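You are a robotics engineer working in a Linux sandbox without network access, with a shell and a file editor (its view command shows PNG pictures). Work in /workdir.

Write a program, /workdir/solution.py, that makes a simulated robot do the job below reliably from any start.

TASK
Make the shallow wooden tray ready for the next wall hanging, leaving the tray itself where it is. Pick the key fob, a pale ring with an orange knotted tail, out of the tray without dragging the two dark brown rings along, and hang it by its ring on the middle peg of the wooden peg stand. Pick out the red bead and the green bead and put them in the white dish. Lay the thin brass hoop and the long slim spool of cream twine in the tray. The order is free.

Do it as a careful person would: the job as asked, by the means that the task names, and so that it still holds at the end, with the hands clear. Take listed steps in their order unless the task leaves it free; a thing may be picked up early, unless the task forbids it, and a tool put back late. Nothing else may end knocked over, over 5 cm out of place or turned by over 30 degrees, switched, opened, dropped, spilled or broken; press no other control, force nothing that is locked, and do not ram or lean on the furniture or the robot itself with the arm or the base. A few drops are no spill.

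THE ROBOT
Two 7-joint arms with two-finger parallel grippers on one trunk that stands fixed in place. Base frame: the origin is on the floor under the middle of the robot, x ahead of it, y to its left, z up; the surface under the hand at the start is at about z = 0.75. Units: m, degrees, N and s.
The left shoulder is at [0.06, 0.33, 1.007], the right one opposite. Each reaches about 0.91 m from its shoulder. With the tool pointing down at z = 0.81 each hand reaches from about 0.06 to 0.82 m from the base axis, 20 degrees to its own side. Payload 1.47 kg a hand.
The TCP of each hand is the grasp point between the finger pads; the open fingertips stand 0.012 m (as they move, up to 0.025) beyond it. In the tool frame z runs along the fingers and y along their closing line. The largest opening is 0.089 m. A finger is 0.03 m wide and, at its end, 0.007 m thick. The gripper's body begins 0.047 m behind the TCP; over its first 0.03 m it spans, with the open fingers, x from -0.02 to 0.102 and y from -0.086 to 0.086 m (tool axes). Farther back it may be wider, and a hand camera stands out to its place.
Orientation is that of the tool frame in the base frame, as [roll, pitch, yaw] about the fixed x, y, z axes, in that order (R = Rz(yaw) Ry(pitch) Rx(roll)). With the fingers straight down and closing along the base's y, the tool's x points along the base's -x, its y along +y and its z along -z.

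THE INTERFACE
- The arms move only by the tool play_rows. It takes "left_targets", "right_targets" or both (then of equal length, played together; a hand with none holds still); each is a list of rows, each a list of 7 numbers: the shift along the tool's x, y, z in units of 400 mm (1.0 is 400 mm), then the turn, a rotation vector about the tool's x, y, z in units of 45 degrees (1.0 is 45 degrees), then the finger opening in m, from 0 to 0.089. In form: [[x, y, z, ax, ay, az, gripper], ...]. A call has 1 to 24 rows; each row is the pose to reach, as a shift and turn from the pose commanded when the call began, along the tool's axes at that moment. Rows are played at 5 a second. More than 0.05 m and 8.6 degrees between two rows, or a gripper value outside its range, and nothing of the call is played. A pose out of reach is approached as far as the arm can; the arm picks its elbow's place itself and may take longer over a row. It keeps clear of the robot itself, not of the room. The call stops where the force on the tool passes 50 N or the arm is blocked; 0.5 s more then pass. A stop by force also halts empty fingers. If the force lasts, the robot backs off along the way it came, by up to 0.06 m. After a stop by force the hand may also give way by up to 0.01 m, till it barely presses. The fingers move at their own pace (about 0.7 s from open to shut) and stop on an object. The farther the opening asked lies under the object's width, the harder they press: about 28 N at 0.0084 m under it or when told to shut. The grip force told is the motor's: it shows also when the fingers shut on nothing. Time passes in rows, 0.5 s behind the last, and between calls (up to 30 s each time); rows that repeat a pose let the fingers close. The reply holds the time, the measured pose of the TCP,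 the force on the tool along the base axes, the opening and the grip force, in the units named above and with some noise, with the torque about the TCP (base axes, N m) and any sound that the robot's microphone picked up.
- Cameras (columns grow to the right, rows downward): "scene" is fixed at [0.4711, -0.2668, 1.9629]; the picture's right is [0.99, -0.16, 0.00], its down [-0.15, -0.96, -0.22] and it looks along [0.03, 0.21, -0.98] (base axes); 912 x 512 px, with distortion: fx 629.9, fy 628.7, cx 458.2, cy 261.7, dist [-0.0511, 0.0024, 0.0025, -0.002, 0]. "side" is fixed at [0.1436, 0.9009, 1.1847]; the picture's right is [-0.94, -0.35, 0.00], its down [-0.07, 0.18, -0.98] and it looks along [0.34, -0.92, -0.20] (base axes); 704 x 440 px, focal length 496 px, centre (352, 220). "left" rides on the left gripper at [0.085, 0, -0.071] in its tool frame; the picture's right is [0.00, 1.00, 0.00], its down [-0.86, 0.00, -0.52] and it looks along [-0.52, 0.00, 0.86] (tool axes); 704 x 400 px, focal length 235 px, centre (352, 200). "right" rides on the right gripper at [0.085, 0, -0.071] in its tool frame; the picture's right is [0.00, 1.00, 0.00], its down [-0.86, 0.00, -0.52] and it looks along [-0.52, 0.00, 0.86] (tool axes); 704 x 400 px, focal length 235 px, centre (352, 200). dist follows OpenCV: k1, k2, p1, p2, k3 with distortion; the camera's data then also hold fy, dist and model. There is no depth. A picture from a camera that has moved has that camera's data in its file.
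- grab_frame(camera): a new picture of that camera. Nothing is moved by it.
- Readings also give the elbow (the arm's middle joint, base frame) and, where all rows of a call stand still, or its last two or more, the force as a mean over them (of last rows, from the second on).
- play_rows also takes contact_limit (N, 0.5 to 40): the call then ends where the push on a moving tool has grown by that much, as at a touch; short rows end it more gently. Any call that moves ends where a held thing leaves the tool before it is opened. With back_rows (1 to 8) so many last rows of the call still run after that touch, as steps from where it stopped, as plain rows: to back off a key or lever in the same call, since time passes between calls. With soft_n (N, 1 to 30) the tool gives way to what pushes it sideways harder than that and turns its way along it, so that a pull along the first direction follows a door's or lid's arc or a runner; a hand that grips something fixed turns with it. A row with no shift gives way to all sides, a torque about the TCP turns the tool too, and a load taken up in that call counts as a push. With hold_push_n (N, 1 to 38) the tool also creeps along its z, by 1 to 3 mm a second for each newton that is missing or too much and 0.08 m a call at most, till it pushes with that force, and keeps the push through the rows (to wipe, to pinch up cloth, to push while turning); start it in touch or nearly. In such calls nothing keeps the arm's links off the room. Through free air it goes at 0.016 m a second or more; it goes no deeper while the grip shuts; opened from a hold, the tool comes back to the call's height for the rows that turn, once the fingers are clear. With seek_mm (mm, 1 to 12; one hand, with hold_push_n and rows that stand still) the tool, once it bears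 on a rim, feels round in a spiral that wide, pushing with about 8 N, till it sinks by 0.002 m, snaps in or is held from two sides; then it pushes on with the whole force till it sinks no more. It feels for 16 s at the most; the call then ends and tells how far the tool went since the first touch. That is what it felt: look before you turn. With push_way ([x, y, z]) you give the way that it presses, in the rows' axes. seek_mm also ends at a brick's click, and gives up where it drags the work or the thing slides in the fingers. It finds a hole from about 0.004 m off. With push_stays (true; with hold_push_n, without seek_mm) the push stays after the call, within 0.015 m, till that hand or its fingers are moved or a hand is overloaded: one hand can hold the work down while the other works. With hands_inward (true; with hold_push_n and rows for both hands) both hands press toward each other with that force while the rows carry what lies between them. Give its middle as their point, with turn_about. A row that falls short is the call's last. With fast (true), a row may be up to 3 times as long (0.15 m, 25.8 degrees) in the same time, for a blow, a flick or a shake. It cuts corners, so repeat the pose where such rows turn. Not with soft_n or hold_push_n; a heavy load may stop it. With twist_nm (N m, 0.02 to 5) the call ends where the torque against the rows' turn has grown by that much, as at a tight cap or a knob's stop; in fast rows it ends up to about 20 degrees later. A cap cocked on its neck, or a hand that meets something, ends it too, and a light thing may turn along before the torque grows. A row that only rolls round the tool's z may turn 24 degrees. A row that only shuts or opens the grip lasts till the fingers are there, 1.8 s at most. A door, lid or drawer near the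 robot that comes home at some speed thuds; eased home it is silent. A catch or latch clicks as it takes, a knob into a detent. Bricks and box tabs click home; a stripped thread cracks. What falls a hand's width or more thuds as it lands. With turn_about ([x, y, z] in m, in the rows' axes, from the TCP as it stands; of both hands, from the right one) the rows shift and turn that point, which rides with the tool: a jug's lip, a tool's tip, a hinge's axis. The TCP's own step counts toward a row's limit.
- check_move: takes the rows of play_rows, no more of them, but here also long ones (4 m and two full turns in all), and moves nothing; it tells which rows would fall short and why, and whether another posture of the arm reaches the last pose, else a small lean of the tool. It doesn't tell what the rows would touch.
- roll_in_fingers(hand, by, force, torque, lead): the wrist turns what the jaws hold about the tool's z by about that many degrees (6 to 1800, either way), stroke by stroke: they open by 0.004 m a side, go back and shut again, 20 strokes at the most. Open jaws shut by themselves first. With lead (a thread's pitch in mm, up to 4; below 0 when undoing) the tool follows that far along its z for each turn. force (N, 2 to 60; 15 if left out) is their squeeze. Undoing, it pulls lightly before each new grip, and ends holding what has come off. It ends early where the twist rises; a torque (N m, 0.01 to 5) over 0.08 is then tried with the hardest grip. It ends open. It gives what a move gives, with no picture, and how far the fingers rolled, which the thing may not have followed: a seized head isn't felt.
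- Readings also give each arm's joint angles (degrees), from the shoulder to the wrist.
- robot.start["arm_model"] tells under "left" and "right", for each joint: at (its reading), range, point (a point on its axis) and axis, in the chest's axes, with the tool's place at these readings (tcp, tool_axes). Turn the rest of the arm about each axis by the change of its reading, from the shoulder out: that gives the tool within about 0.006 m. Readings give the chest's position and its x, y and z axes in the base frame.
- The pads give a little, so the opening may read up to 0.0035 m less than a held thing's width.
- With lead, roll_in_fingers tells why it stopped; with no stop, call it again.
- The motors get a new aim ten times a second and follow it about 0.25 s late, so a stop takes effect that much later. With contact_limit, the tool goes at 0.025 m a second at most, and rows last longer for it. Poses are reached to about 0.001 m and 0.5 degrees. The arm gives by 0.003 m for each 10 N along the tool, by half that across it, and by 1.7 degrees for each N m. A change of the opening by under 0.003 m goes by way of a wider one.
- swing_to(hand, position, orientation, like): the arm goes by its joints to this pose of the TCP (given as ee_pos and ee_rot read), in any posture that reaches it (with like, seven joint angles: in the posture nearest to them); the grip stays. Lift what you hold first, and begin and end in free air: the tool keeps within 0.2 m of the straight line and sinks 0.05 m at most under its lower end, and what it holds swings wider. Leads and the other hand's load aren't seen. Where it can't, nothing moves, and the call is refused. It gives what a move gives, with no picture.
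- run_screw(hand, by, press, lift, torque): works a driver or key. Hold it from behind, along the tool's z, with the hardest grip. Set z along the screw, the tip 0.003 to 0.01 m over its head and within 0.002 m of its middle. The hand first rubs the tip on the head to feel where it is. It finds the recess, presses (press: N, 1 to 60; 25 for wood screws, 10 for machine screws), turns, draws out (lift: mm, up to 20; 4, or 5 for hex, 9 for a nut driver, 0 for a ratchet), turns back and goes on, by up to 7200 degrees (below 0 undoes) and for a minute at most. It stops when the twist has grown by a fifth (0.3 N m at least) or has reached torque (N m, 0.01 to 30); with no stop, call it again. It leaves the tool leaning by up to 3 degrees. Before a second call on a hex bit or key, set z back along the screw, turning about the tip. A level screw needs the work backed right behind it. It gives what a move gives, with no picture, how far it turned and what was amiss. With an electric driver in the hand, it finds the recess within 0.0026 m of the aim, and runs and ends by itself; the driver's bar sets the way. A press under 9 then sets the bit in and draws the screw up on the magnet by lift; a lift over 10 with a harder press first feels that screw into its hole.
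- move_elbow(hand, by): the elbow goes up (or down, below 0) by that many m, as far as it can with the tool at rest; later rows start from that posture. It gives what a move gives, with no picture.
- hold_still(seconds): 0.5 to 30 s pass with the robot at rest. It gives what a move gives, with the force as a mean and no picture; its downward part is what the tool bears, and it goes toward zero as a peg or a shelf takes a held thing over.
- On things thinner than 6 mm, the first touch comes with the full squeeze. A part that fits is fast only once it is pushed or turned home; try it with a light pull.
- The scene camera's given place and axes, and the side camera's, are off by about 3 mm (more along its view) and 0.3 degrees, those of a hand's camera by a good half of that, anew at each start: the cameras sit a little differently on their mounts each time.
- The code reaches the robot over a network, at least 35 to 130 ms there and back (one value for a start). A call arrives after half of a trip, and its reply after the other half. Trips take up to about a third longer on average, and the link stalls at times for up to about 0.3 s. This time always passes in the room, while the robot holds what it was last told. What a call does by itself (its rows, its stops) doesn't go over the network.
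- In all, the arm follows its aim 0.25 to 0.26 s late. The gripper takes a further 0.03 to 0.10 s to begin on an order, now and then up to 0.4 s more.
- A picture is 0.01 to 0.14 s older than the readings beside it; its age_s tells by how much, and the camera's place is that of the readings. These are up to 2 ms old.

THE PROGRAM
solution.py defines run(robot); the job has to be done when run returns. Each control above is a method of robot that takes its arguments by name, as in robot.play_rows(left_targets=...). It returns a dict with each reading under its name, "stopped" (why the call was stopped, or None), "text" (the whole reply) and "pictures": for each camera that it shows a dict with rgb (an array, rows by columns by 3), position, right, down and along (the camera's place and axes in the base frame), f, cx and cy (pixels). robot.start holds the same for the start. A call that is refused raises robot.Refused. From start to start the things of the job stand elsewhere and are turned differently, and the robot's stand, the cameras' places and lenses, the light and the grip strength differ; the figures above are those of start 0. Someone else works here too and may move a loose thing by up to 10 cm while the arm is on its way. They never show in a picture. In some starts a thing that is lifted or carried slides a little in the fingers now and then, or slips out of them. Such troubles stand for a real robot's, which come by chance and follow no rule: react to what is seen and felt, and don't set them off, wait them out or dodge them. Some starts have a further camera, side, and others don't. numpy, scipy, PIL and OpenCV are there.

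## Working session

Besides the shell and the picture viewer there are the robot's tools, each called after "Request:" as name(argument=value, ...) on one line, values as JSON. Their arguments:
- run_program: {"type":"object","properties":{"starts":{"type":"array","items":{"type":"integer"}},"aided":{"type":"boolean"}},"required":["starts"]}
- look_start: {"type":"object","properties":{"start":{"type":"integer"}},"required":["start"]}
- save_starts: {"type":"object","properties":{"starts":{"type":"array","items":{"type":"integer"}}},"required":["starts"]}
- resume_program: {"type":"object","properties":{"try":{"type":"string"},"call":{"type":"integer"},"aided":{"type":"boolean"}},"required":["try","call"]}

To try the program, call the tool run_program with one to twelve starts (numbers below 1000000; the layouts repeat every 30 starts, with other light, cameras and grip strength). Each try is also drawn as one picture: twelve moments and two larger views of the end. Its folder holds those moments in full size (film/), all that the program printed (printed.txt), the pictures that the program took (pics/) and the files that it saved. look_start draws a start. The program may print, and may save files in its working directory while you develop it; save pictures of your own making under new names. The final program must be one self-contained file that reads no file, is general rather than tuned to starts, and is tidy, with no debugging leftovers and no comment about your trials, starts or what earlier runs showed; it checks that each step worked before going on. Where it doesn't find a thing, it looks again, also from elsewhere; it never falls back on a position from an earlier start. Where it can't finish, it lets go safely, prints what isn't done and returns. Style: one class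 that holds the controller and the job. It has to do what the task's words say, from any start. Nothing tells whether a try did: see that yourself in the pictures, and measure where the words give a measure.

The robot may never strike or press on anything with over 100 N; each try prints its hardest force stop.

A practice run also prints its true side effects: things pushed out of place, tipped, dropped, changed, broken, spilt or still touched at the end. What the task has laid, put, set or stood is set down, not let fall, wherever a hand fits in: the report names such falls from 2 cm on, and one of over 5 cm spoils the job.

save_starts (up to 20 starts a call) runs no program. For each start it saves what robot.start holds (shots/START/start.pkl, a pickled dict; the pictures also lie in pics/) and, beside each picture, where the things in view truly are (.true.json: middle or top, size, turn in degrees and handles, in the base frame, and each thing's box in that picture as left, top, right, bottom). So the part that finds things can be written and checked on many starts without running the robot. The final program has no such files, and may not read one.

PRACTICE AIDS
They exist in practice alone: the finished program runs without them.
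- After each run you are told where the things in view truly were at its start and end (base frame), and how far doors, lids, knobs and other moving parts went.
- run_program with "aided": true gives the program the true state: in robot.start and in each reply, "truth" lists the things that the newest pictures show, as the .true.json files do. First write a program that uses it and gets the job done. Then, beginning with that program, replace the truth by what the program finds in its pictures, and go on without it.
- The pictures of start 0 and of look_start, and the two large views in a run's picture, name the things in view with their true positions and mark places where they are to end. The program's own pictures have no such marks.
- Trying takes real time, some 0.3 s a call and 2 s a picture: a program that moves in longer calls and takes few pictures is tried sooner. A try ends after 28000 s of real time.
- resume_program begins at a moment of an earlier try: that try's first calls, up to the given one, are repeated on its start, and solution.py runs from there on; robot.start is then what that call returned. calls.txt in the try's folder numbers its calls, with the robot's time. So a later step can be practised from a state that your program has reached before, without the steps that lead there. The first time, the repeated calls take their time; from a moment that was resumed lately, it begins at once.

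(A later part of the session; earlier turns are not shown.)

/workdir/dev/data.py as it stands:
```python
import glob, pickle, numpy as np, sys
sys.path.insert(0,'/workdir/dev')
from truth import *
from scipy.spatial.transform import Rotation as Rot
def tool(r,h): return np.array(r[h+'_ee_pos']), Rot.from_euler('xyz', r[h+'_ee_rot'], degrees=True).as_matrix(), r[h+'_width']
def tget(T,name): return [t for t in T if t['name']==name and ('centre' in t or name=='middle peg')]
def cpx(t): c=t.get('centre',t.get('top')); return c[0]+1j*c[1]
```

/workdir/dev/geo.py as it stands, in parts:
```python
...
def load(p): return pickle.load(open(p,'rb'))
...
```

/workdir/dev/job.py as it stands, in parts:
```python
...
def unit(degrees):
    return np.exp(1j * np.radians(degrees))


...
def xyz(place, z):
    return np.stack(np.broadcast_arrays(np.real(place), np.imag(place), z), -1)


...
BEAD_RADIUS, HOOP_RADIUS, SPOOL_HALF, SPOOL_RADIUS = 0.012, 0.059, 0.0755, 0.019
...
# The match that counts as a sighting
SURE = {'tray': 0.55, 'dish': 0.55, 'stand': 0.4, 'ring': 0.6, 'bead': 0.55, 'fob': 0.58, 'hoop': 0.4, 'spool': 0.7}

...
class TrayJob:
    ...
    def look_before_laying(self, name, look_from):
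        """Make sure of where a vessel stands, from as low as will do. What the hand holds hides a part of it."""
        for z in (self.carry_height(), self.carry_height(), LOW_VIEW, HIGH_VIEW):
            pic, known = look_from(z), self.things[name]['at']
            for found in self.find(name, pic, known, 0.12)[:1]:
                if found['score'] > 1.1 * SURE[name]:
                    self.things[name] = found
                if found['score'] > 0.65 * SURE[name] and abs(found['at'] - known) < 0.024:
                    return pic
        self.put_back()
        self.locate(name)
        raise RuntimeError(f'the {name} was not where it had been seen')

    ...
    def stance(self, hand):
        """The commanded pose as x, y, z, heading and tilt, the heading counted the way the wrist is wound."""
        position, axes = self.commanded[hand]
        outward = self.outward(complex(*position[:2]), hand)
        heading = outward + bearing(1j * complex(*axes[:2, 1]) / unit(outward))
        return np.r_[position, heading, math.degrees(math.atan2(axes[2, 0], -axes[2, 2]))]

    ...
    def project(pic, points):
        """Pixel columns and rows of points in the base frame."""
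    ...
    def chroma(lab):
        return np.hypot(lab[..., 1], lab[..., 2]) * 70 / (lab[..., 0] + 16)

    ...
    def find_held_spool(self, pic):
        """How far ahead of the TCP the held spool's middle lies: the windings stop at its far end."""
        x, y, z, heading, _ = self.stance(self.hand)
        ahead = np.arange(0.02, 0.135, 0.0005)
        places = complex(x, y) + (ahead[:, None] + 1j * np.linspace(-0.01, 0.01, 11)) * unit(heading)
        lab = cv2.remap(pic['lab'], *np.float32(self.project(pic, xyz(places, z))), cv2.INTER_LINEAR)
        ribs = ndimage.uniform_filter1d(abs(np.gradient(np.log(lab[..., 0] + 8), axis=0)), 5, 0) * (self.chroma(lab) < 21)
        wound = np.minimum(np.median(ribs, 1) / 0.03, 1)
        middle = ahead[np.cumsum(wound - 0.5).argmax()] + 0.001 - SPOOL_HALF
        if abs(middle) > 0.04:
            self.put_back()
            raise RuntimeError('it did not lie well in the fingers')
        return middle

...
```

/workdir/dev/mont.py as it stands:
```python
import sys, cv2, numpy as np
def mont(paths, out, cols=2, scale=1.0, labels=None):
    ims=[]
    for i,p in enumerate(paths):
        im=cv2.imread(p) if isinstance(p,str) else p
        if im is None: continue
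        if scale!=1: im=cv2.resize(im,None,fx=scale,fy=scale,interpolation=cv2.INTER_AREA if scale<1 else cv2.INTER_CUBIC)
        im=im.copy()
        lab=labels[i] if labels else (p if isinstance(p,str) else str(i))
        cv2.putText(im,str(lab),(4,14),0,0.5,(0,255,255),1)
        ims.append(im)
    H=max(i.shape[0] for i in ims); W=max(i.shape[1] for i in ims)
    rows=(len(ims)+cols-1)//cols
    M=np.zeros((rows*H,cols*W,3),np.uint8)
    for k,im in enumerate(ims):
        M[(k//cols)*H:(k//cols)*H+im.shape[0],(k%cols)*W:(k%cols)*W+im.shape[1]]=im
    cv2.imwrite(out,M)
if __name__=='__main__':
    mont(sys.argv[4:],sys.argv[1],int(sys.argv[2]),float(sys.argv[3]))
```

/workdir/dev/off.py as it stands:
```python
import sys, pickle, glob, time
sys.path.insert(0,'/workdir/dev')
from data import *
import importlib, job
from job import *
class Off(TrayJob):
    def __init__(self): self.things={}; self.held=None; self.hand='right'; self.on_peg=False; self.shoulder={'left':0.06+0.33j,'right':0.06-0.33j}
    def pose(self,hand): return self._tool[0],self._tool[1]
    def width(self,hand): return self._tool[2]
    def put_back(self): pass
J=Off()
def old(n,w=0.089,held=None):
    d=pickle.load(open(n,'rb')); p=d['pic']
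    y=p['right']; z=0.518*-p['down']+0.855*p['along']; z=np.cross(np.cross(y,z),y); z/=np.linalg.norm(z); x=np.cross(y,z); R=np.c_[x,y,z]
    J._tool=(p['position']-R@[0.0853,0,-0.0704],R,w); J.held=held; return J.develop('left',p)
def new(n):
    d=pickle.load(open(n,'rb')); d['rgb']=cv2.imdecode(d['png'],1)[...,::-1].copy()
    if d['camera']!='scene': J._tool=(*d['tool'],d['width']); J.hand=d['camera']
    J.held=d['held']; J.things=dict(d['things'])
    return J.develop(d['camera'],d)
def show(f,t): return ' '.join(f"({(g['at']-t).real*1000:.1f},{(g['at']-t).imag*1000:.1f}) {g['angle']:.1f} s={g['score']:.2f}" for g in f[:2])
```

View /workdir/runs/022_start24/film.png

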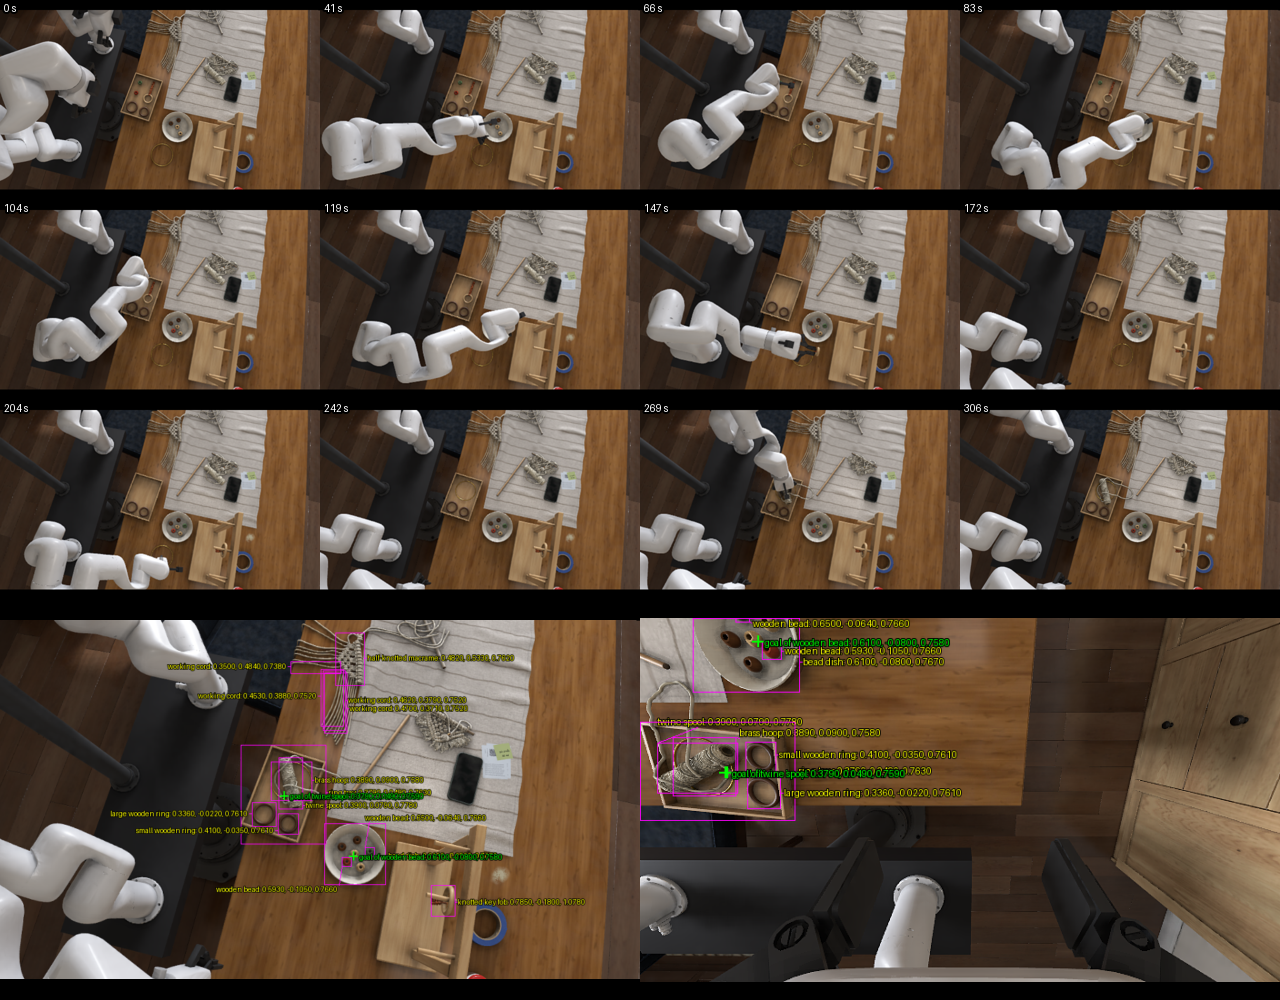

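```bash
cd /workdir && grep -n "== hoop" -A42 runs/022_start24/printed.txt | head -60 | cut -c1-200; python3 - <<'E'
import glob,re,numpy as np
for name,half in (('tray','0.1:'),('dish','0.1:'),('tray','2 half 0.12'),('dish','1 half 0.12')):
    v=[]
    for f in glob.glob('/workdir/runs/0[12]*/printed.txt'):
        for l in open(f):
            if f'find {name}' in l and half in l and 's=' in l and (half[0]=='0' or f'in {half}' in l): v.append(float(re.search(r's=([\d.-]+)',l)[1]))
    print(name,half,len(v),np.percentile(v,[0,1,5,25,50]))
E
```

```text
106:== hoop
107-    find hoop in left half 0.6: 0.561-0.243j a=1 s=0.56 | 0.228+0.601j a=0 s=0.07 0.2s
108-    find hoop in right half 0.6: 0.560-0.242j a=0 s=0.60 | 0.235+0.522j a=3 s=0.07 0.2s
109-  t=172.4 swing [0.38, -0.44, 1.1, 0.152, 15.1] j=[-13, -39, -7, 133, 1, 72, -19] 
110-  t=175.0 r n=10 [0.481, -0.256, 0.863, 9.974, 24.95] e=[-0.8, 0.2, -4.4] w=0.089 F=[-1.0, -0.4, 0.2] j=[-1, -8, 12, 157, 8, 7, -6]   
111-  pic 16 right
112-    find hoop in 16 half 0.12: 0.559-0.246j a=1 s=0.96 | 0.602-0.139j a=-0 s=0.12 0.1s
113-  t=177.2 r n=6 [0.571, -0.305, 0.827, 10.512, -0.1] e=[2.7, -1.9, -2.3] w=0.0195 F=[-0.3, -0.3, -0.5] j=[-6, 19, 9, 117, -4, 44, -5]   
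114-  pic 17 right
115-    find hoop in 17 half 0.02: 0.559-0.246j a=-0 s=0.95 0.0s
116-  t=178.4 r n=2 [0.57, -0.303, 0.827, 10.562, -0.05] e=[1.0, 0.2, -0.0] w=0.0195 F=[0.2, 0.7, 0.2] j=[-5, 19, 9, 118, -4, 44, -4]   
117-  t=180.8 r n=9 [0.57, -0.303, 0.784, 10.531, -0.125] e=[0.2, 0.3, 2.0] w=0.0195 F=[-1.1, 0.4, 0.7] j=[-5, 24, 8, 119, -5, 38, -4] {'contact_limit': 2}  
118-  t=182.5 r n=7 [0.569, -0.303, 0.775, 10.5, -0.1] e=[-1.0, 0.0, 8.3] w=0.0195 F=[-0.5, 0.7, 0.8] j=[-5, 25, 8, 119, -6, 37, -4] {'contact_limit': 2} stopped in row 6 (right hand): the force on th
119-  t=183.7 r n=3 [0.569, -0.303, 0.775, 10.5, -0.05] e=[-0.5, -0.2, 1.5] w=0.0195 F=[1.8, 0.0, 2.4] j=[-5, 24, 8, 119, -6, 36, -4]   
120-  t=185.4 r n=5 [0.57, -0.304, 0.776, 10.5, 0.075] e=[1.1, -0.2, 3.2] w=0.0 F=[0.8, 0.2, 6.9] j=[-5, 24, 8, 119, -6, 37, -4]   
121-hoop: the fingers do not hold it.
122-  t=187.7 r n=5 [0.57, -0.304, 0.776, 10.5, 0.037] e=[0.1, -0.3, -1.0] w=0.0119 F=[1.3, -0.2, 2.4] j=[-5, 25, 8, 119, -6, 36, -4]   
123-  t=189.4 r n=6 [0.569, -0.304, 0.828, 10.5, -0.031] e=[-0.9, -0.6, -0.5] w=0.0119 F=[0.2, 0.5, -0.8] j=[-5, 18, 9, 118, -4, 44, -5]   
124-  t=191.2 r n=6 [0.479, -0.259, 0.865, 9.601, 25.0] e=[-0.8, -0.1, 0.5] w=0.089 F=[1.3, -0.2, 0.2] j=[-1, -10, 13, 157, 10, 8, -8]   
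125-  pic 18 right
126-    find hoop in 18 half 0.12: 0.558-0.249j a=-2 s=0.94 | 0.610-0.147j a=0 s=0.12 0.1s
127-  t=193.4 r n=6 [0.566, -0.309, 0.827, 7.719, 0.0] e=[0.3, -1.9, -1.3] w=0.0205 F=[0.1, 0.1, -0.6] j=[-7, 18, 10, 119, -4, 43, -2]   
128-  pic 19 right
129-    find hoop in 19 half 0.02: 0.558-0.249j a=-0 s=0.96 0.1s
130-  t=194.5 r n=2 [0.566, -0.308, 0.827, 7.719, 0.0] e=[0.0, -0.1, -0.4] w=0.0205 F=[0.6, 0.4, 0.5] j=[-7, 18, 10, 119, -4, 43, -2]   
131-  t=196.9 r n=9 [0.567, -0.308, 0.783, 7.71, 0.0] e=[1.7, 0.6, 0.1] w=0.0205 F=[-0.1, 0.4, -1.2] j=[-6, 23, 9, 120, -6, 37, -1] {'contact_limit': 2}  
132-  t=198.6 r n=7 [0.568, -0.308, 0.775, 7.699, 0.1] e=[0.7, -0.3, 8.3] w=0.0205 F=[1.1, 1.0, 0.5] j=[-6, 24, 9, 120, -6, 36, 0] {'contact_limit': 2} stopped in row 5 (right hand): the force on the 
133-  t=199.8 r n=3 [0.568, -0.308, 0.775, 7.7, 0.05] e=[0.0, 0.0, 1.5] w=0.0199 F=[-0.5, 0.0, 2.1] j=[-6, 24, 9, 120, -6, 36, -1]   
134-  t=201.4 r n=5 [0.568, -0.308, 0.775, 7.7, 0.025] e=[0.6, -0.7, 0.5] w=0.0054 F=[1.0, -0.5, 3.7] j=[-6, 24, 9, 120, -6, 36, -1]   
135-  t=203.7 r n=5 [0.568, -0.308, 0.775, 7.7, 0.163] e=[-0.4, 1.1, 0.6] w=0.0198 F=[1.2, -0.3, 5.2] j=[-6, 24, 9, 120, -6, 36, -1]   
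136-  t=204.9 r n=3 [0.575, -0.306, 0.777, 17.619, -0.15] e=[-1.7, -0.4, -1.2] w=0.02 F=[-0.1, 0.2, -1.2] j=[-8, 26, 10, 118, -8, 38, -10]   
137-  t=205.9 r n=2 [0.575, -0.306, 0.783, 17.56, -0.225] e=[0.3, 0.1, -0.3] w=0.02 F=[-0.2, 0.7, 0.1] j=[-8, 25, 11, 117, -7, 39, -10] {'contact_limit': 2}  
138-  t=207.4 r n=7 [0.575, -0.305, 0.775, 17.5, -0.3] e=[-0.7, 0.8, 8.2] w=0.02 F=[0.6, 0.4, 0.1] j=[-7, 26, 10, 118, -8, 38, -9] {'contact_limit': 2} stopped in row 5 (right hand): the force on the 
139-  t=208.6 r n=3 [0.575, -0.305, 0.774, 17.5, -0.25] e=[0.3, 0.3, 1.5] w=0.0196 F=[-0.4, -0.5, 3.9] j=[-7, 26, 10, 118, -8, 38, -9]   
140-  t=210.5 r n=5 [0.575, -0.304, 0.775, 17.55, -0.125] e=[-0.1, 0.9, 0.4] w=0.0067 F=[-0.7, 1.0, 3.4] j=[-7, 26, 10, 118, -8, 37, -10]   
141-  t=212.3 r n=5 [0.575, -0.304, 0.775, 17.625, -0.063] e=[0.0, 0.5, 0.5] w=0.0201 F=[-0.9, 1.0, 3.4] j=[-7, 26, 11, 118, -7, 37, -10]   
142-  t=213.7 r n=4 [0.556, -0.309, 0.778, -2.231, -0.0] e=[0.5, -1.3, -1.0] w=0.0201 F=[0.5, -0.4, 0.4] j=[-5, 22, 7, 122, -4, 35, 8]   
143-  t=214.7 r n=2 [0.556, -0.309, 0.783, -2.165, -0.0] e=[-0.1, -0.8, -0.8] w=0.0201 F=[-0.3, 0.0, 0.8] j=[-5, 22, 7, 122, -4, 36, 7] {'contact_limit': 2}  
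144-  t=216.3 r n=7 [0.556, -0.31, 0.775, -2.1, 0.0] e=[0.4, -0.1, 8.3] w=0.0201 F=[1.1, 1.1, 0.4] j=[-4, 23, 7, 122, -4, 35, 8] {'contact_limit': 2} stopped in row 5 (right hand): the force on the to
145-  t=217.5 r n=3 [0.556, -0.309, 0.774, -2.1, 0.0] e=[0.1, 0.5, 1.4] w=0.0201 F=[0.2, -1.9, 1.8] j=[-4, 23, 7, 122, -5, 35, 8]   
146-  t=219.5 r n=5 [0.556, -0.309, 0.775, -2.2, 0.05] e=[-0.0, 1.4, 0.6] w=0.0079 F=[-0.5, 1.4, 4.2] j=[-4, 23, 7, 122, -5, 35, 8]   
147-  t=220.9 r n=4 [0.556, -0.309, 0.818, -2.331, 0.05] e=[-0.6, -0.5, -0.6] w=0.0079 F=[-0.1, -0.4, -0.2] j=[-4, 17, 7, 122, -4, 41, 8]   
148-  t=224.3 r n=13 [0.388, 0.036, 0.817, -2.365, 0.0] e=[0.4, 0.7, -2.6] w=0.0079 F=[-0.2, 1.1, -0.7] j=[27, 18, 21, 123, -10, 41, 57]   
--
202:== hoop
203-  t=285.5 r n=3 [0.34, 0.025, 0.865, 51.798, 25.15] e=[1.1, -0.5, -0.3] w=0.0887 F=[0.0, -0.1, 0.0] j=[30, -5, 23, 152, 8, 7, -6]   
204-  pic 28 right
205-    find hoop in 28 half 0.12: 0.389+0.089j a=1 s=0.66 | 0.500+0.121j a=1 s=0.21 1.4s
206-    find tray in 28 half 0.1: 0.378+0.047j a=84 s=0.72 | 0.419-0.007j a=168 s=0.34 1.4s
207-    rings ['0.335-0.022j a=0 s=1.00', '0.409-0.035j a=-0 s=0.91']
208-== fob
209-  t=291.9 r n=14 [0.594, -0.179, 1.076, -0.733, 89.891] e=[0.1, -2.4, -1.4] w=0.0887 F=[-0.2, -0.5, -0.3] j=[16, 14, 16, 141, 34, -70, -17]   
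210-  pic 29 right
211-    find stand in 29 half 0.12: 0.813-0.182j a=-1 s=0.61 | 0.813-0.182j a=-1 s=0.61 2.0s
212-    tail 1.00
213-== green bead
214-  t=297.7 swing [0.379, -0.44, 1.1, 0.048, 15.2] j=[-14, -39, -6, 133, 1, 72, -19] 
215-  t=301.1 r n=14 [0.576, -0.098, 0.863, 24.246, 24.85] e=[-0.1, 0.2, -3.8] w=0.0887 F=[-0.7, 0.4, 0.2] j=[7, 15, 17, 128, -13, 13, 10]   
216-  pic 30 right
217-    find green bead in 30 half 0.12: 0.649-0.066j a=2 s=0.89 | 0.521-0.066j a=0 s=0.00 0.1s
tray 0.1: 218 [0.42   0.5    0.6385 0.69   0.73  ]
dish 0.1: 140 [0.4    0.5778 0.739  0.7775 0.8   ]
tray 2 half 0.12 25 [0.69  0.69  0.694 0.72  0.75 ]
dish 1 half 0.12 25 [0.78   0.7848 0.8    0.84   0.84  ]
```

```bash
cd /workdir && grep -n "== spool" -A32 runs/022_start22/printed.txt | head -36 | cut -c1-200; cat dev/pm2.py; cd dev; python3 pm2.py 2 1 022_start22:22 022_start22:23 022_start22:9 022_start22:13
```

```text
148:== spool
149-    find spool in left half 0.6: 0.784+0.333j a=0 s=0.59 | 0.487+0.513j a=0 s=0.57 0.0s
150-    find spool in right half 0.6: 0.733+0.366j a=0 s=0.56 | 0.481+0.513j a=0 s=0.55 0.0s
151-  t=217.9 r n=15 [0.38, -0.441, 1.098, -0.05, 14.9] e=[-0.1, -1.1, -3.6] w=0.0886 F=[-0.2, -0.3, 0.2] j=[6, -42, -20, 133, -11, 72, -8]   
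152-  t=221.0 l n=13 [0.704, 0.333, 0.865, 0.247, 25.1] e=[0.5, 0.2, 0.0] w=0.0889 F=[-0.1, 0.2, -0.4] j=[7, 26, -7, 110, 8, 19, -6]   
153-  pic 20 left
154-    find spool in 20 half 0.12: 0.767+0.269j a=149 s=0.92 | 0.742+0.368j a=91 s=0.51 0.6s
155-  t=223.0 l n=4 [0.687, 0.276, 0.865, -4.922, 24.95] e=[1.4, 0.3, 0.8] w=0.0889 F=[-0.4, -0.5, 0.0] j=[11, 24, -7, 113, 6, 18, -4]   
156-  pic 21 left
157-    find spool in 21 half 0.12: 0.769+0.267j a=150 s=0.89 | 0.745+0.367j a=91 s=0.49 0.6s
158-  t=225.6 l n=6 [0.768, 0.266, 0.828, -29.881, 14.9] e=[-2.1, -0.8, -0.8] w=0.056 F=[0.8, 0.6, -0.1] j=[1, 47, 4, 76, 6, 44, -30]   
159-  pic 22 left
160-    find spool in 22 half 0.02: 0.786+0.258j a=151 s=0.82 0.3s
161-  t=227.2 l n=2 [0.786, 0.258, 0.828, -29.386, 14.95] e=[-0.0, -0.2, -0.2] w=0.056 F=[0.9, -0.3, 0.7] j=[2, 51, 4, 68, 5, 47, -29]   
162-  t=229.0 l n=6 [0.786, 0.258, 0.801, -29.417, 15.075] e=[0.1, -0.3, -0.8] w=0.056 F=[-0.6, 0.2, 0.0] j=[2, 53, 4, 69, 5, 44, -29] {'contact_limit': 2}  
163-  t=230.9 l n=7 [0.785, 0.258, 0.785, -29.432, 15.138] e=[-0.2, 0.1, 0.7] w=0.056 F=[0.0, -0.6, 0.9] j=[2, 54, 4, 70, 5, 42, -29] {'contact_limit': 2}  
164-  t=232.5 l n=5 [0.785, 0.259, 0.786, -29.416, 15.169] e=[0.0, 1.3, 1.1] w=0.0401 F=[-1.2, 1.1, 1.0] j=[2, 55, 4, 69, 5, 43, -29]   
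165-  t=233.8 l n=4 [0.786, 0.258, 0.828, -29.373, 15.05] e=[0.3, -0.2, -0.3] w=0.0395 F=[0.2, 0.1, -0.2] j=[2, 51, 4, 68, 5, 47, -29]   
166-  t=238.1 l n=15 [0.4, 0.022, 0.829, -65.213, 15.05] e=[0.7, -0.8, 1.9] w=0.0395 F=[-0.8, 0.6, 0.2] j=[15, 5, 26, 142, 12, 20, -35]   
167-  pic 23 left
168-    find tray in 23 half 0.12: 0.391+0.000j a=91 s=0.41 | 0.438-0.064j a=173 s=0.33 1.3s
169-    rings ['0.357-0.085j a=2 s=1.00', '0.430-0.087j a=0 s=0.95']
170-    held spool -22.5 []
171-  t=241.0 l n=1 [0.405, 0.002, 0.828, -69.131, 14.85] e=[0.4, 0.8, 0.9] w=0.0395 F=[-0.3, 0.3, -0.8] j=[16, 8, 26, 138, 8, 21, -35]   
172-  t=242.9 l n=7 [0.404, 0.001, 0.798, -69.091, 14.825] e=[-0.7, -1.0, -0.9] w=0.0395 F=[0.3, -0.1, -1.3] j=[17, 14, 25, 139, 6, 16, -34] {'contact_limit': 2}  
173-  t=244.4 l n=7 [0.404, 0.0, 0.792, -69.051, 14.8] e=[0.2, -0.8, 10.1] w=0.0395 F=[0.2, -0.3, -0.7] j=[18, 14, 24, 139, 5, 15, -33] {'contact_limit': 2} stopped in row 5 (left hand): the force on 
174-  t=246.0 l n=5 [0.405, 0.0, 0.792, -69.037, 14.8] e=[0.2, 0.0, -0.4] w=0.0497 F=[-0.3, -0.6, -0.3] j=[18, 14, 24, 139, 4, 15, -32]   
175-  t=247.5 l n=5 [0.404, 0.001, 0.828, -69.382, 14.95] e=[-0.1, 0.1, 0.5] w=0.0497 F=[0.6, 0.2, -1.2] j=[15, 8, 27, 138, 9, 21, -36]   
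176-  t=251.1 l n=15 [0.38, 0.44, 1.099, -0.15, 15.0] e=[0.0, 0.5, -2.6] w=0.0497 F=[0.2, 0.6, -1.1] j=[-20, -39, -2, 133, 4, 71, -23]   
177-  t=254.4 r n=14 [0.341, -0.037, 0.865, 46.244, 24.9] e=[0.6, -1.3, 0.6] w=0.0886 F=[0.6, 0.1, 0.1] j=[41, -14, 6, 161, 6, 8, -4]   
178-  pic 24 right
179-    find spool in 24 half 0.12: 0.400+0.024j a=102 s=0.79 | 0.493+0.030j a=3 s=0.37 0.6s
180-    find tray in 24 half 0.1: 0.388-0.010j a=91 s=0.73 | 0.390+0.064j a=87 s=0.41 1.4s
--
182:== spool
183-  t=257.8 r n=3 [0.344, -0.034, 0.865, 46.18, 24.95] e=[0.2, 0.2, -0.4] w=0.0886 F=[-0.9, 0.1, 0.4] j=[41, -12, 7, 160, 5, 8, -4]   
import sys, pickle, cv2
from mont import mont
items=[a.split(':') for a in sys.argv[3:]]
mont([cv2.imdecode(pickle.load(open(f'/workdir/runs/{r}/v{int(n):03d}.pkl','rb'))['png'],1) for r,n in items],'/workdir/dev/m1.png',int(sys.argv[1]),float(sys.argv[2]),[f'{r[4:]}:{n}' for r,n in items])
```

View /workdir/dev/m1.png

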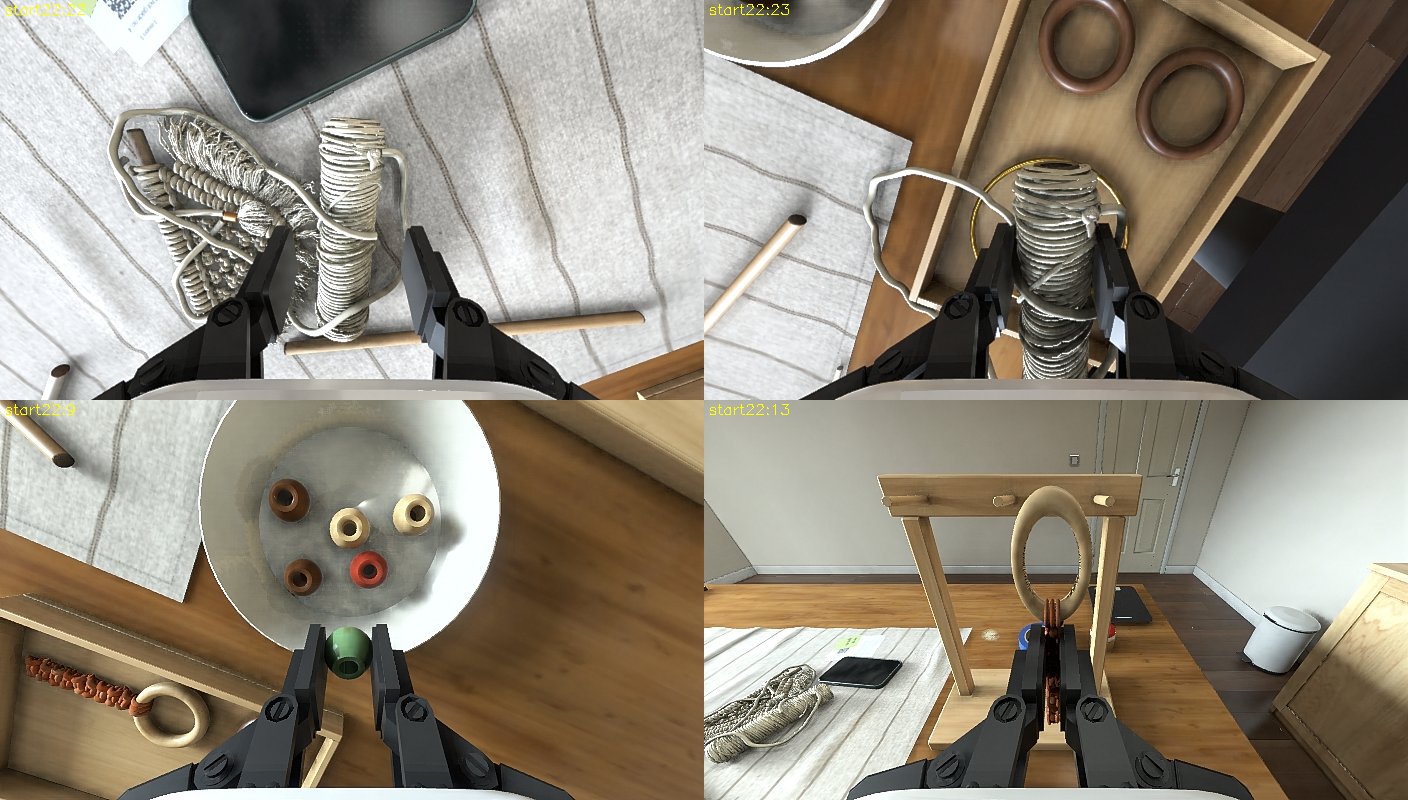

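```bash
cd /workdir && python3 - <<'E'
import glob,re,numpy as np
out={'0.12':[], '0.02':[]}
for f in sorted(glob.glob('/workdir/runs/01[6-9]*/printed.txt')+glob.glob('/workdir/runs/02[01]*/printed.txt')):
    prev=None
    for l in open(f):
        m=re.search(r'find spool in (\d+) half ([\d.]+): e=\((.*?),(.*?)\) a=(\S+)/(\S+) s=(\S+)',l)
        if m:
            e=complex(float(m[3]),float(m[4]))/np.exp(1j*np.radians(float(m[5])))
            if m[2]=='0.02' and prev is not None: print(f[14:26],m[1],np.round(prev,1),'->',np.round(e,1),m[7])
            prev=e
        if 'held spool' in l: print('        ',l.strip())
E
```

```text
017_start1/p 26 (-1.6+3.5j) -> (3.4+1.8j) 0.83
017_start1/p 32 (-4.5+4.4j) -> (10.3+2.2j) 0.84
017_start1/p 34 (5.7+2.3j) -> (-0.8-0.7j) 0.99
017_start1/p 36 (0.9-4.7j) -> (5.2+0.4j) 1.06
017_start1/p 40 (1-1.7j) -> (-2.8+0.7j) 0.98
017_start1/p 42 (1.5-0.8j) -> (-4.8-2.4j) 0.94
017_start1/p 46 (-7.5+0.2j) -> (4.2+1.6j) 0.97
017_start1/p 50 (-5.7+1.6j) -> (3.4+4.1j) 1.00
017_start2/p 24 (0.7+3.8j) -> (-23+3.3j) 0.81
017_start2/p 27 (1.5+4j) -> (5.4+2.2j) 0.85
017_start2/p 30 (-5.9+1.8j) -> (10.5+1.3j) 0.81
017_start2/p 32 (-3+2.1j) -> (3.2+1.1j) 0.87
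017_start2/p 38 (-1.8+2.6j) -> (-0.5+1.6j) 0.87
017_start2/p 44 (-2.2+1.8j) -> (2.4+1.4j) 0.87
017_start2/p 50 (-2.1+2j) -> (3.5+1j) 0.85
017_start2/p 53 (-2.6+1.6j) -> (4.6+1.2j) 0.85
018_start4/p 22 (-1+1.5j) -> (3.6-0.1j) 0.85
         held spool 4.0 [(np.complex128(3.9-0.7j), 90)]
018_start5/p 24 (-1.1+0.3j) -> (3-1.3j) 0.84
         held spool -0.5 [(np.complex128(1.3+0.7j), 90)]
018_start6/p 22 (-1.2+2.5j) -> (3.5+0.6j) 0.83
         held spool 2.5 [(np.complex128(2.7-0.9j), 90)]
018_start7/p 35 (-3.7-0.2j) -> (-0.7-1.5j) 0.84
         held spool 1.5 [(np.complex128(-1.6+0.1j), 91)]
019_start10/ 21 (-23.8+4.4j) -> (-1.8-0.7j) 0.88
         held spool 0.5 [(np.complex128(-2.4+0.1j), 91)]
019_start11/ 22 (1.5-0.4j) -> (3.1-1.9j) 0.82
         held spool 2.0 [(np.complex128(1.7+0.3j), 89)]
019_start12/ 41 (-0.6+3.8j) -> (-20.3+1.8j) 0.81
         held spool -18.0 [(np.complex128(-21.4-0.2j), 90)]
019_start12/ 45 (1.2+2.9j) -> (6.6+2.1j) 0.88
         held spool 32.0 [(np.complex128(8.1+0.7j), 92)]
019_start7/p 22 (-2.4-0.4j) -> (-0.2-1.5j) 0.85
         held spool 4.0 [(np.complex128(2.4-1.2j), 90)]
019_start8/p 24 (-1.5+2j) -> (1.3+1.2j) 0.81
         held spool 1.0 [(np.complex128(2.5-0.8j), 90)]
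019_start9/p 22 (-0.5+0.5j) -> (4.1-0.3j) 0.82
         held spool 4.0 [(np.complex128(4.6-1.1j), 90)]
020_start12/ 36 (-0.8+3.5j) -> (4.7+1.6j) 0.81
         held spool 16.0 [(np.complex128(5.7-0.4j), 90)]
021_start13/ 52 (-4+2.8j) -> (0.6+2.6j) 0.85
021_start13/ 55 (-2.1+4.3j) -> (0.5+1j) 0.88
021_start13/ 57 4.5j -> (-4.2+1.7j) 0.81
         held spool 3.0 [(np.complex128(3.1-2.6j), 92)]
021_start14/ 48 (-4.5+1.9j) -> (2.8-0.6j) 0.84
021_start14/ 50 (0.2-1.7j) -> (4.3-0.1j) 0.80
021_start14/ 52 (-1.1-4.1j) -> (-1.5+0.6j) 0.72
         held spool 3.5 [(np.complex128(2.6-0.4j), 92)]
021_start15/ 46 (-0.1+2.5j) -> (5.7+1j) 0.83
021_start15/ 49 (2.4+2.6j) -> (20.4-1.6j) 0.86
         held spool 19.5 [(np.complex128(22.7-0.1j), 84)]
021_start15/ 53 (-1-3.6j) -> (11.4+0.5j) 0.83
         held spool -8.0 [(np.complex128(-11.5+0.7j), 94)]
021_start16/ 41 (-1.2+2.2j) -> (4.3+0.6j) 0.80
021_start16/ 44 (2.8+1.9j) -> (3.2-0.3j) 0.89
         held spool 1.0 [(np.complex128(1.7-0.6j), 90)]
021_start16/ 47 (1.6+0.6j) -> (-0.9+1.3j) 0.71
         held spool 1.5 [(np.complex128(2-0j), 93)]
021_start17/ 55 (-1.6+0.5j) -> (3.3-1.6j) 0.87
         held spool 1.5 [(np.complex128(2.1+1.5j), 90)]
021_start17/ 58 (-0.6+1.2j) -> (-9.9+1.5j) 0.87
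021_start17/ 60 (0.5-0.8j) -> (-9.8-1.2j) 0.83
         held spool 15.0 [(np.complex128(11.9-0.1j), 90)]
021_start18/ 44 (-1.7+2.5j) -> (4.8+1.2j) 0.84
021_start18/ 47 (1+2.4j) -> (3.4-0.6j) 0.81
021_start18/ 50 (-1.6+1.7j) -> (-1.5+0.2j) 0.92
         held spool 30.5 [(np.complex128(3.1-1.8j), 90)]
021_start18/ 53 (-8-0.4j) -> (-26-1j) 0.87
         held spool 30.5 [(np.complex128(24.4+1.2j), 98)]
```

```bash
cd /workdir/dev && cat > t_hs.py <<'E'
from off import *
import glob
from mont import mont
ims=[];lab_=[]
for f in sorted(glob.glob('/workdir/runs/0[12]*/v*.pkl')):
    if int(f.split('runs/')[1][:3])<17: continue
    d=pickle.load(open(f,'rb'))
    if not d.get('held') or d['held']['name']!='spool': continue
    pic=new(f); J.commanded={J.hand:d['tool']}
    x,y,z,heading,_=J.stance(J.hand)
    t=[t for t in d['truth'] or [] if t['name']=='twine spool' and 'centre' in t]
    tr=((complex(*t[0]['centre'][:2])-complex(x,y))/unit(heading)).real*1000 if t else np.nan
    try: v=J.find_held_spool(pic)*1000
    except RuntimeError: v=np.nan
    print(f.split('runs/')[1],round(z,3),f'{v:.1f} {tr:.1f}', '<<<<' if not abs(v-tr)<5 and t else '')
    if not abs(v-tr)<5 and t: ims.append(pic['rgb'][20:330,200:504,::-1].copy()); lab_.append(f.split('runs/')[1][:-4]+f' {v:.0f}/{tr:.0f}')
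mont(ims[:8],'m1.png',4,1.2,lab_[:8])
E
python3 t_hs.py
```

```text
017_start1/v027.pkl 0.828 5.5 4.9 
017_start1/v028.pkl 0.866 5.5 5.3 
017_start1/v029.pkl 0.989 5.0 5.3 
017_start1/v037.pkl 0.825 8.5 8.0 
017_start1/v038.pkl 0.864 8.0 7.1 
017_start1/v043.pkl 0.829 1.0 0.1 
017_start1/v044.pkl 0.865 1.0 0.6 
017_start1/v047.pkl 0.829 1.0 0.3 
017_start1/v048.pkl 0.864 1.0 0.6 
017_start1/v051.pkl 0.827 3.5 2.8 
017_start1/v052.pkl 0.864 4.0 3.1 
017_start2/v025.pkl 0.827 -23.0 -24.7 
017_start2/v028.pkl 0.828 3.5 4.3 
017_start2/v033.pkl 0.828 3.0 4.2 
017_start2/v034.pkl 0.864 3.0 3.8 
017_start2/v035.pkl 0.991 3.5 3.4 
017_start2/v039.pkl 0.829 -3.0 -2.2 
017_start2/v040.pkl 0.865 -2.5 -2.7 
017_start2/v041.pkl 0.989 -3.0 -1.9 
017_start2/v045.pkl 0.828 0.5 1.5 
017_start2/v046.pkl 0.866 0.5 1.2 
017_start2/v047.pkl 0.989 0.5 1.4 
017_start2/v051.pkl 0.829 2.5 3.3 
017_start2/v054.pkl 0.828 3.5 4.2 
017_start2/v055.pkl 0.865 4.0 4.3 
017_start2/v056.pkl 0.991 4.0 4.0 
018_start4/v023.pkl 0.827 4.5 3.9 
018_start4/v024.pkl 0.865 4.5 4.0 
018_start5/v025.pkl 0.829 0.5 2.1 
018_start6/v023.pkl 0.828 2.5 2.8 
018_start7/v036.pkl 0.829 1.0 -1.9 
019_start10/v022.pkl 0.828 0.5 -2.2 
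019_start11/v023.pkl 0.827 2.5 1.8 
019_start12/v042.pkl 0.831 -18.5 -22.1 
019_start12/v043.pkl 0.865 -18.5 -21.9 
019_start12/v046.pkl 0.827 8.5 7.8 
019_start12/v047.pkl 0.864 32.0 8.0 <<<<
019_start7/v023.pkl 0.826 3.0 1.6 
019_start8/v025.pkl 0.826 1.0 2.4 
019_start9/v023.pkl 0.826 4.0 5.3 
019_start9/v024.pkl 0.864 4.0 4.6 
020_start12/v037.pkl 0.828 15.0 5.2 <<<<
021_start13/v058.pkl 0.828 2.5 2.8 
021_start14/v053.pkl 0.828 3.5 2.4 
021_start15/v050.pkl 0.826 19.0 22.3 
021_start15/v051.pkl 0.864 19.0 22.3 
021_start15/v054.pkl 0.828 -8.0 -11.4 
021_start16/v045.pkl 0.826 2.5 2.9 
021_start16/v048.pkl 0.829 1.5 2.1 
021_start17/v056.pkl 0.828 1.5 2.4 
021_start17/v061.pkl 0.828 15.0 11.5 
021_start18/v051.pkl 0.828 31.0 3.6 <<<<
021_start18/v054.pkl 0.827 31.0 24.8 <<<<
022_start19/v023.pkl 0.826 11.5 nan 
022_start20/v023.pkl 0.829 2.5 nan 
022_start21/v024.pkl 0.829 3.5 nan 
022_start22/v023.pkl 0.83 -23.0 nan 
022_start23/v025.pkl 0.83 1.5 nan 
022_start24/v025.pkl 0.827 1.5 nan 
```

View /workdir/dev/m1.png

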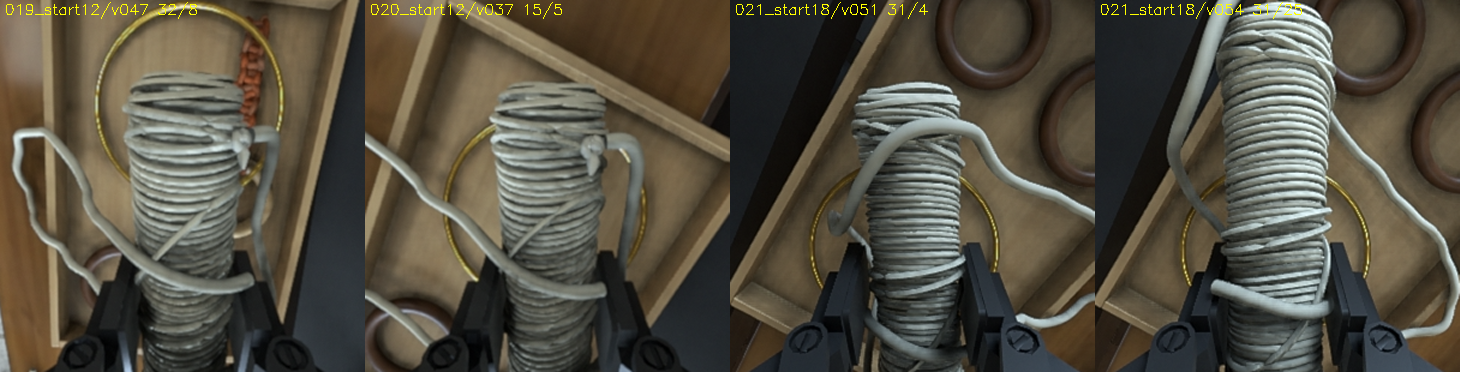

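```bash
cd /workdir/dev && cat > t_hs2.py <<'E'
from off import *
import glob
data=[]
for f in sorted(glob.glob('/workdir/runs/0[12]*/v*.pkl')):
    if int(f.split('runs/')[1][:3])<17: continue
    d=pickle.load(open(f,'rb'))
    if not d.get('held') or d['held']['name']!='spool': continue
    pic=new(f); J.commanded={J.hand:d['tool']}
    x,y,z,heading,_=J.stance(J.hand)
    t=[t for t in d['truth'] or [] if t['name']=='twine spool' and 'centre' in t]
    tr=((complex(*t[0]['centre'][:2])-complex(x,y))/unit(heading)).real*1000 if t else J.find_held_spool(pic)*1000
    ahead = np.arange(0.02, 0.135, 0.0005)
    places = complex(x, y) + (ahead[:, None] + 1j * np.linspace(-0.01, 0.01, 11)) * unit(heading)
    lab = cv2.remap(pic['lab'], *np.float32(J.project(pic, xyz(places, z))), cv2.INTER_LINEAR, borderMode=cv2.BORDER_REPLICATE)
    data.append((f.split('runs/')[1],tr,lab))
pickle.dump(data,open('hs.pkl','wb'))
E
python3 t_hs2.py; cat > t_hs3.py <<'E'
from off import *
data=pickle.load(open('hs.pkl','rb'))
ahead = np.arange(0.02, 0.135, 0.0005)
for n,tr,lab in data:
    ribs = ndimage.uniform_filter1d(abs(np.gradient(np.log(lab[..., 0] + 8), axis=0)), 5, 0)
    ch=J.chroma(lab); on=ahead<(tr/1000+SPOOL_HALF-0.003); off=(ahead>(tr/1000+SPOOL_HALF+0.004))
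    own=np.median(lab[:30].reshape(-1,3),0)
    tint=np.hypot(*np.moveaxis(lab[...,1:]/(lab[...,:1]+16)-own[1:]/(own[0]+16),-1,0))*70
    p=lambda a,m,q: np.round(np.percentile(np.median(a,1)[m],q),3)
    if n[-8:-4] in ('v027','v025','v047','v037','v051','v054','v023','v058','v056'): print(n,'ribs',p(ribs,on,[10,50]),p(ribs,off,[50,90]),'chroma',p(ch,on,[50,90]),p(ch,off,[10,50]),'tint',p(tint,on,[50,90]),p(tint,off,[10,50]))
E
python3 t_hs3.py
```

```text
017_start1/v027.pkl ribs [0.103 0.149] [0.    0.053] chroma [ 9.131 11.24 ] [24.022 36.343] tint [1.961 3.441] [16.137 29.004]
017_start1/v037.pkl ribs [0.088 0.126] [0.001 0.04 ] chroma [7.157 8.869] [24.029 38.096] tint [1.96  3.072] [18.923 33.613]
017_start1/v047.pkl ribs [0.063 0.111] [0.001 0.047] chroma [7.178 8.608] [22.198 39.524] tint [2.632 4.163] [15.977 33.95 ]
017_start1/v051.pkl ribs [0.077 0.122] [0.001 0.042] chroma [7.28  8.541] [22.069 38.111] tint [2.111 3.3  ] [15.925 32.367]
017_start2/v025.pkl ribs [0.07  0.096] [0.008 0.052] chroma [10.171 14.283] [22.116 24.77 ] tint [3.1   5.344] [13.713 16.563]
017_start2/v047.pkl ribs [0.075 0.117] [0.001 0.014] chroma [ 9.121 13.532] [35.665 36.212] tint [3.249 5.631] [28.221 28.809]
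017_start2/v051.pkl ribs [0.087 0.126] [0.   0.05] chroma [ 7.449 11.758] [22.676 33.853] tint [3.466 5.902] [16.518 28.412]
017_start2/v054.pkl ribs [0.081 0.126] [0.   0.05] chroma [ 7.982 13.246] [23.183 35.422] tint [3.496 5.664] [15.724 28.712]
017_start2/v056.pkl ribs [0.094 0.124] [0.    0.015] chroma [ 8.886 13.152] [35.861 36.689] tint [3.534 5.681] [28.749 29.602]
018_start4/v023.pkl ribs [0.123 0.182] [0.001 0.031] chroma [14.652 17.046] [27.871 32.638] tint [2.799 5.583] [14.436 19.714]
018_start5/v025.pkl ribs [0.145 0.215] [0.    0.055] chroma [14.904 17.282] [31.828 43.079] tint [2.573 4.285] [17.66  29.329]
018_start6/v023.pkl ribs [0.109 0.178] [0.    0.055] chroma [ 9.528 11.774] [24.316 27.312] tint [2.05  3.446] [15.464 19.106]
019_start11/v023.pkl ribs [0.097 0.135] [0.    0.077] chroma [11.142 12.743] [24.729 38.928] tint [1.768 2.793] [15.01  29.752]
019_start12/v047.pkl ribs [0.085 0.135] [0.    0.127] chroma [6.204 7.946] [18.181 18.311] tint [1.875 3.352] [13.817 13.973]
019_start7/v023.pkl ribs [0.119 0.186] [0.   0.09] chroma [11.965 13.55 ] [24.801 40.031] tint [1.968 3.465] [14.086 29.53 ]
019_start8/v025.pkl ribs [0.099 0.164] [0.    0.089] chroma [12.643 16.409] [26.087 39.924] tint [3.016 4.867] [15.135 29.577]
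019_start9/v023.pkl ribs [0.14  0.183] [0.    0.042] chroma [11.344 13.663] [23.32  24.444] tint [2.45  4.099] [13.471 14.542]
020_start12/v037.pkl ribs [0.068 0.111] [0.    0.037] chroma [6.385 7.843] [25.43  32.041] tint [1.584 2.859] [22.303 29.212]
021_start13/v058.pkl ribs [0.128 0.166] [0.001 0.047] chroma [10.236 11.957] [38.982 39.576] tint [2.024 2.744] [31.089 31.59 ]
021_start15/v051.pkl ribs [0.07  0.132] [0.    0.001] chroma [11.649 13.245] [25.843 25.95 ] tint [1.638 2.846] [14.269 14.303]
021_start15/v054.pkl ribs [0.067 0.113] [0.003 0.083] chroma [ 7.972 10.496] [25.431 32.024] tint [3.329 6.254] [18.423 25.244]
021_start17/v056.pkl ribs [0.099 0.166] [0.001 0.044] chroma [15.353 17.136] [27.861 30.876] tint [2.019 3.632] [13.48  16.409]
021_start18/v051.pkl ribs [0.106 0.167] [0.002 0.024] chroma [5.227 6.831] [12.402 13.826] tint [2.172 3.579] [13.656 14.807]
021_start18/v054.pkl ribs [0.127 0.181] [0.001 0.001] chroma [5.1   7.212] [12.317 12.836] tint [2.271 3.709] [11.313 12.419]
022_start19/v023.pkl ribs [0.123 0.212] [0.    0.025] chroma [ 6.617 11.246] [26.799 28.485] tint [3.933 7.625] [18.406 19.875]
022_start20/v023.pkl ribs [0.12 0.18] [0.    0.035] chroma [10.148 11.896] [21.17  21.453] tint [2.096 4.518] [12.913 13.277]
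022_start22/v023.pkl ribs [0.098 0.169] [0.008 0.048] chroma [ 9.655 13.613] [21.27  22.552] tint [3.431 7.102] [15.322 16.715]
022_start23/v025.pkl ribs [0.081 0.12 ] [0.001 0.019] chroma [12.77  15.389] [26.371 29.07 ] tint [2.254 3.834] [14.927 18.123]
022_start24/v025.pkl ribs [0.096 0.16 ] [0.001 0.031] chroma [11.549 13.178] [26.265 27.063] tint [1.613 3.177] [15.315 16.002]
```

```bash
cd /workdir/dev && python3 - <<'E'
s=open('job.py').read()
def rep(a,b,n=1):
    global s
    assert s.count(a)==n,(a,s.count(a))
    s=s.replace(a,b)
rep("""        ribs = ndimage.uniform_filter1d(abs(np.gradient(np.log(lab[..., 0] + 8), axis=0)), 5, 0) * (self.chroma(lab) < 21)
        wound = np.minimum(np.median(ribs, 1) / 0.03, 1)
""","""        tint = lab[..., 1:] * 70 / (lab[..., :1] + 16)
        cream = np.linalg.norm(tint - np.median(tint[:30], (0, 1)), axis=-1) < 9
        ribs = ndimage.uniform_filter1d(abs(np.gradient(np.log(lab[..., 0] + 8), axis=0)), 5, 0) * cream
        wound = np.minimum(np.median(ribs, 1) / 0.05, 1)
""")
rep("""                if found['score'] > 1.1 * SURE[name]:
                    self.things[name] = found
                if found['score'] > 0.65 * SURE[name] and""","""                if found['score'] > SURE[name]:
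                    self.things[name] = found
                if found['score'] > 0.6 * SURE[name] and""")
rep("SURE = {'tray': 0.55, 'dish': 0.55,","SURE = {'tray': 0.58, 'dish': 0.5,")
open('job.py','w').write(s)
E
python3 t_hs.py 2>&1 | awk '{d=$3-$4; if (d>3.5||d<-3.5||$4=="nan") print}' | head -30; ls ../shots | head -50; ls /workdir/dev
```

```text
021_start18/v054.pkl 0.827 31.0 24.8 <<<<
022_start19/v023.pkl 0.826 10.0 nan 
022_start20/v023.pkl 0.829 2.5 nan 
022_start21/v024.pkl 0.829 3.5 nan 
022_start22/v023.pkl 0.83 -25.0 nan 
022_start23/v025.pkl 0.83 1.5 nan 
022_start24/v025.pkl 0.827 1.5 nan 
0
1
10
11
12
13
14
15
16
17
18
19
2
20
21
22
23
24
25
26
27
28
29
3
30
31
32
33
34
35
36
37
38
39
4
5
6
7
8
9
base.py
build.sh
build_inject.sh
data.py
debug.py
debug_names.py
exp1.py
exp2.py
exp3.py
exp4.py
fk.py
geo.py
head.py
hs.pkl
inject.py
job.py
job_v1.py
job_v2.py
job_v3.py
job_v4.py
m1.png
m2.png
mask_left.png
mask_right.png
mont.py
off.py
pm.py
pm2.py
ring_set.pkl
scan.py
see.py
stand_set.pkl
stub.py
t1.py
t10.py
t11.py
t12.py
t13.py
t14.py
t15.py
t16.py
t17.py
t18.py
t19.py
t2.py
t20.py
t21.py
t22.py
t23.py
t24.py
t25.py
t26.py
t27.py
t28.py
t3.py
t4.py
t5.py
t6.py
t7.py
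t8.py
t9.py
t_hs.py
t_hs2.py
t_hs3.py
t_plan.py
t_tray.py
truth.py
vis_test.py
vision.py
```

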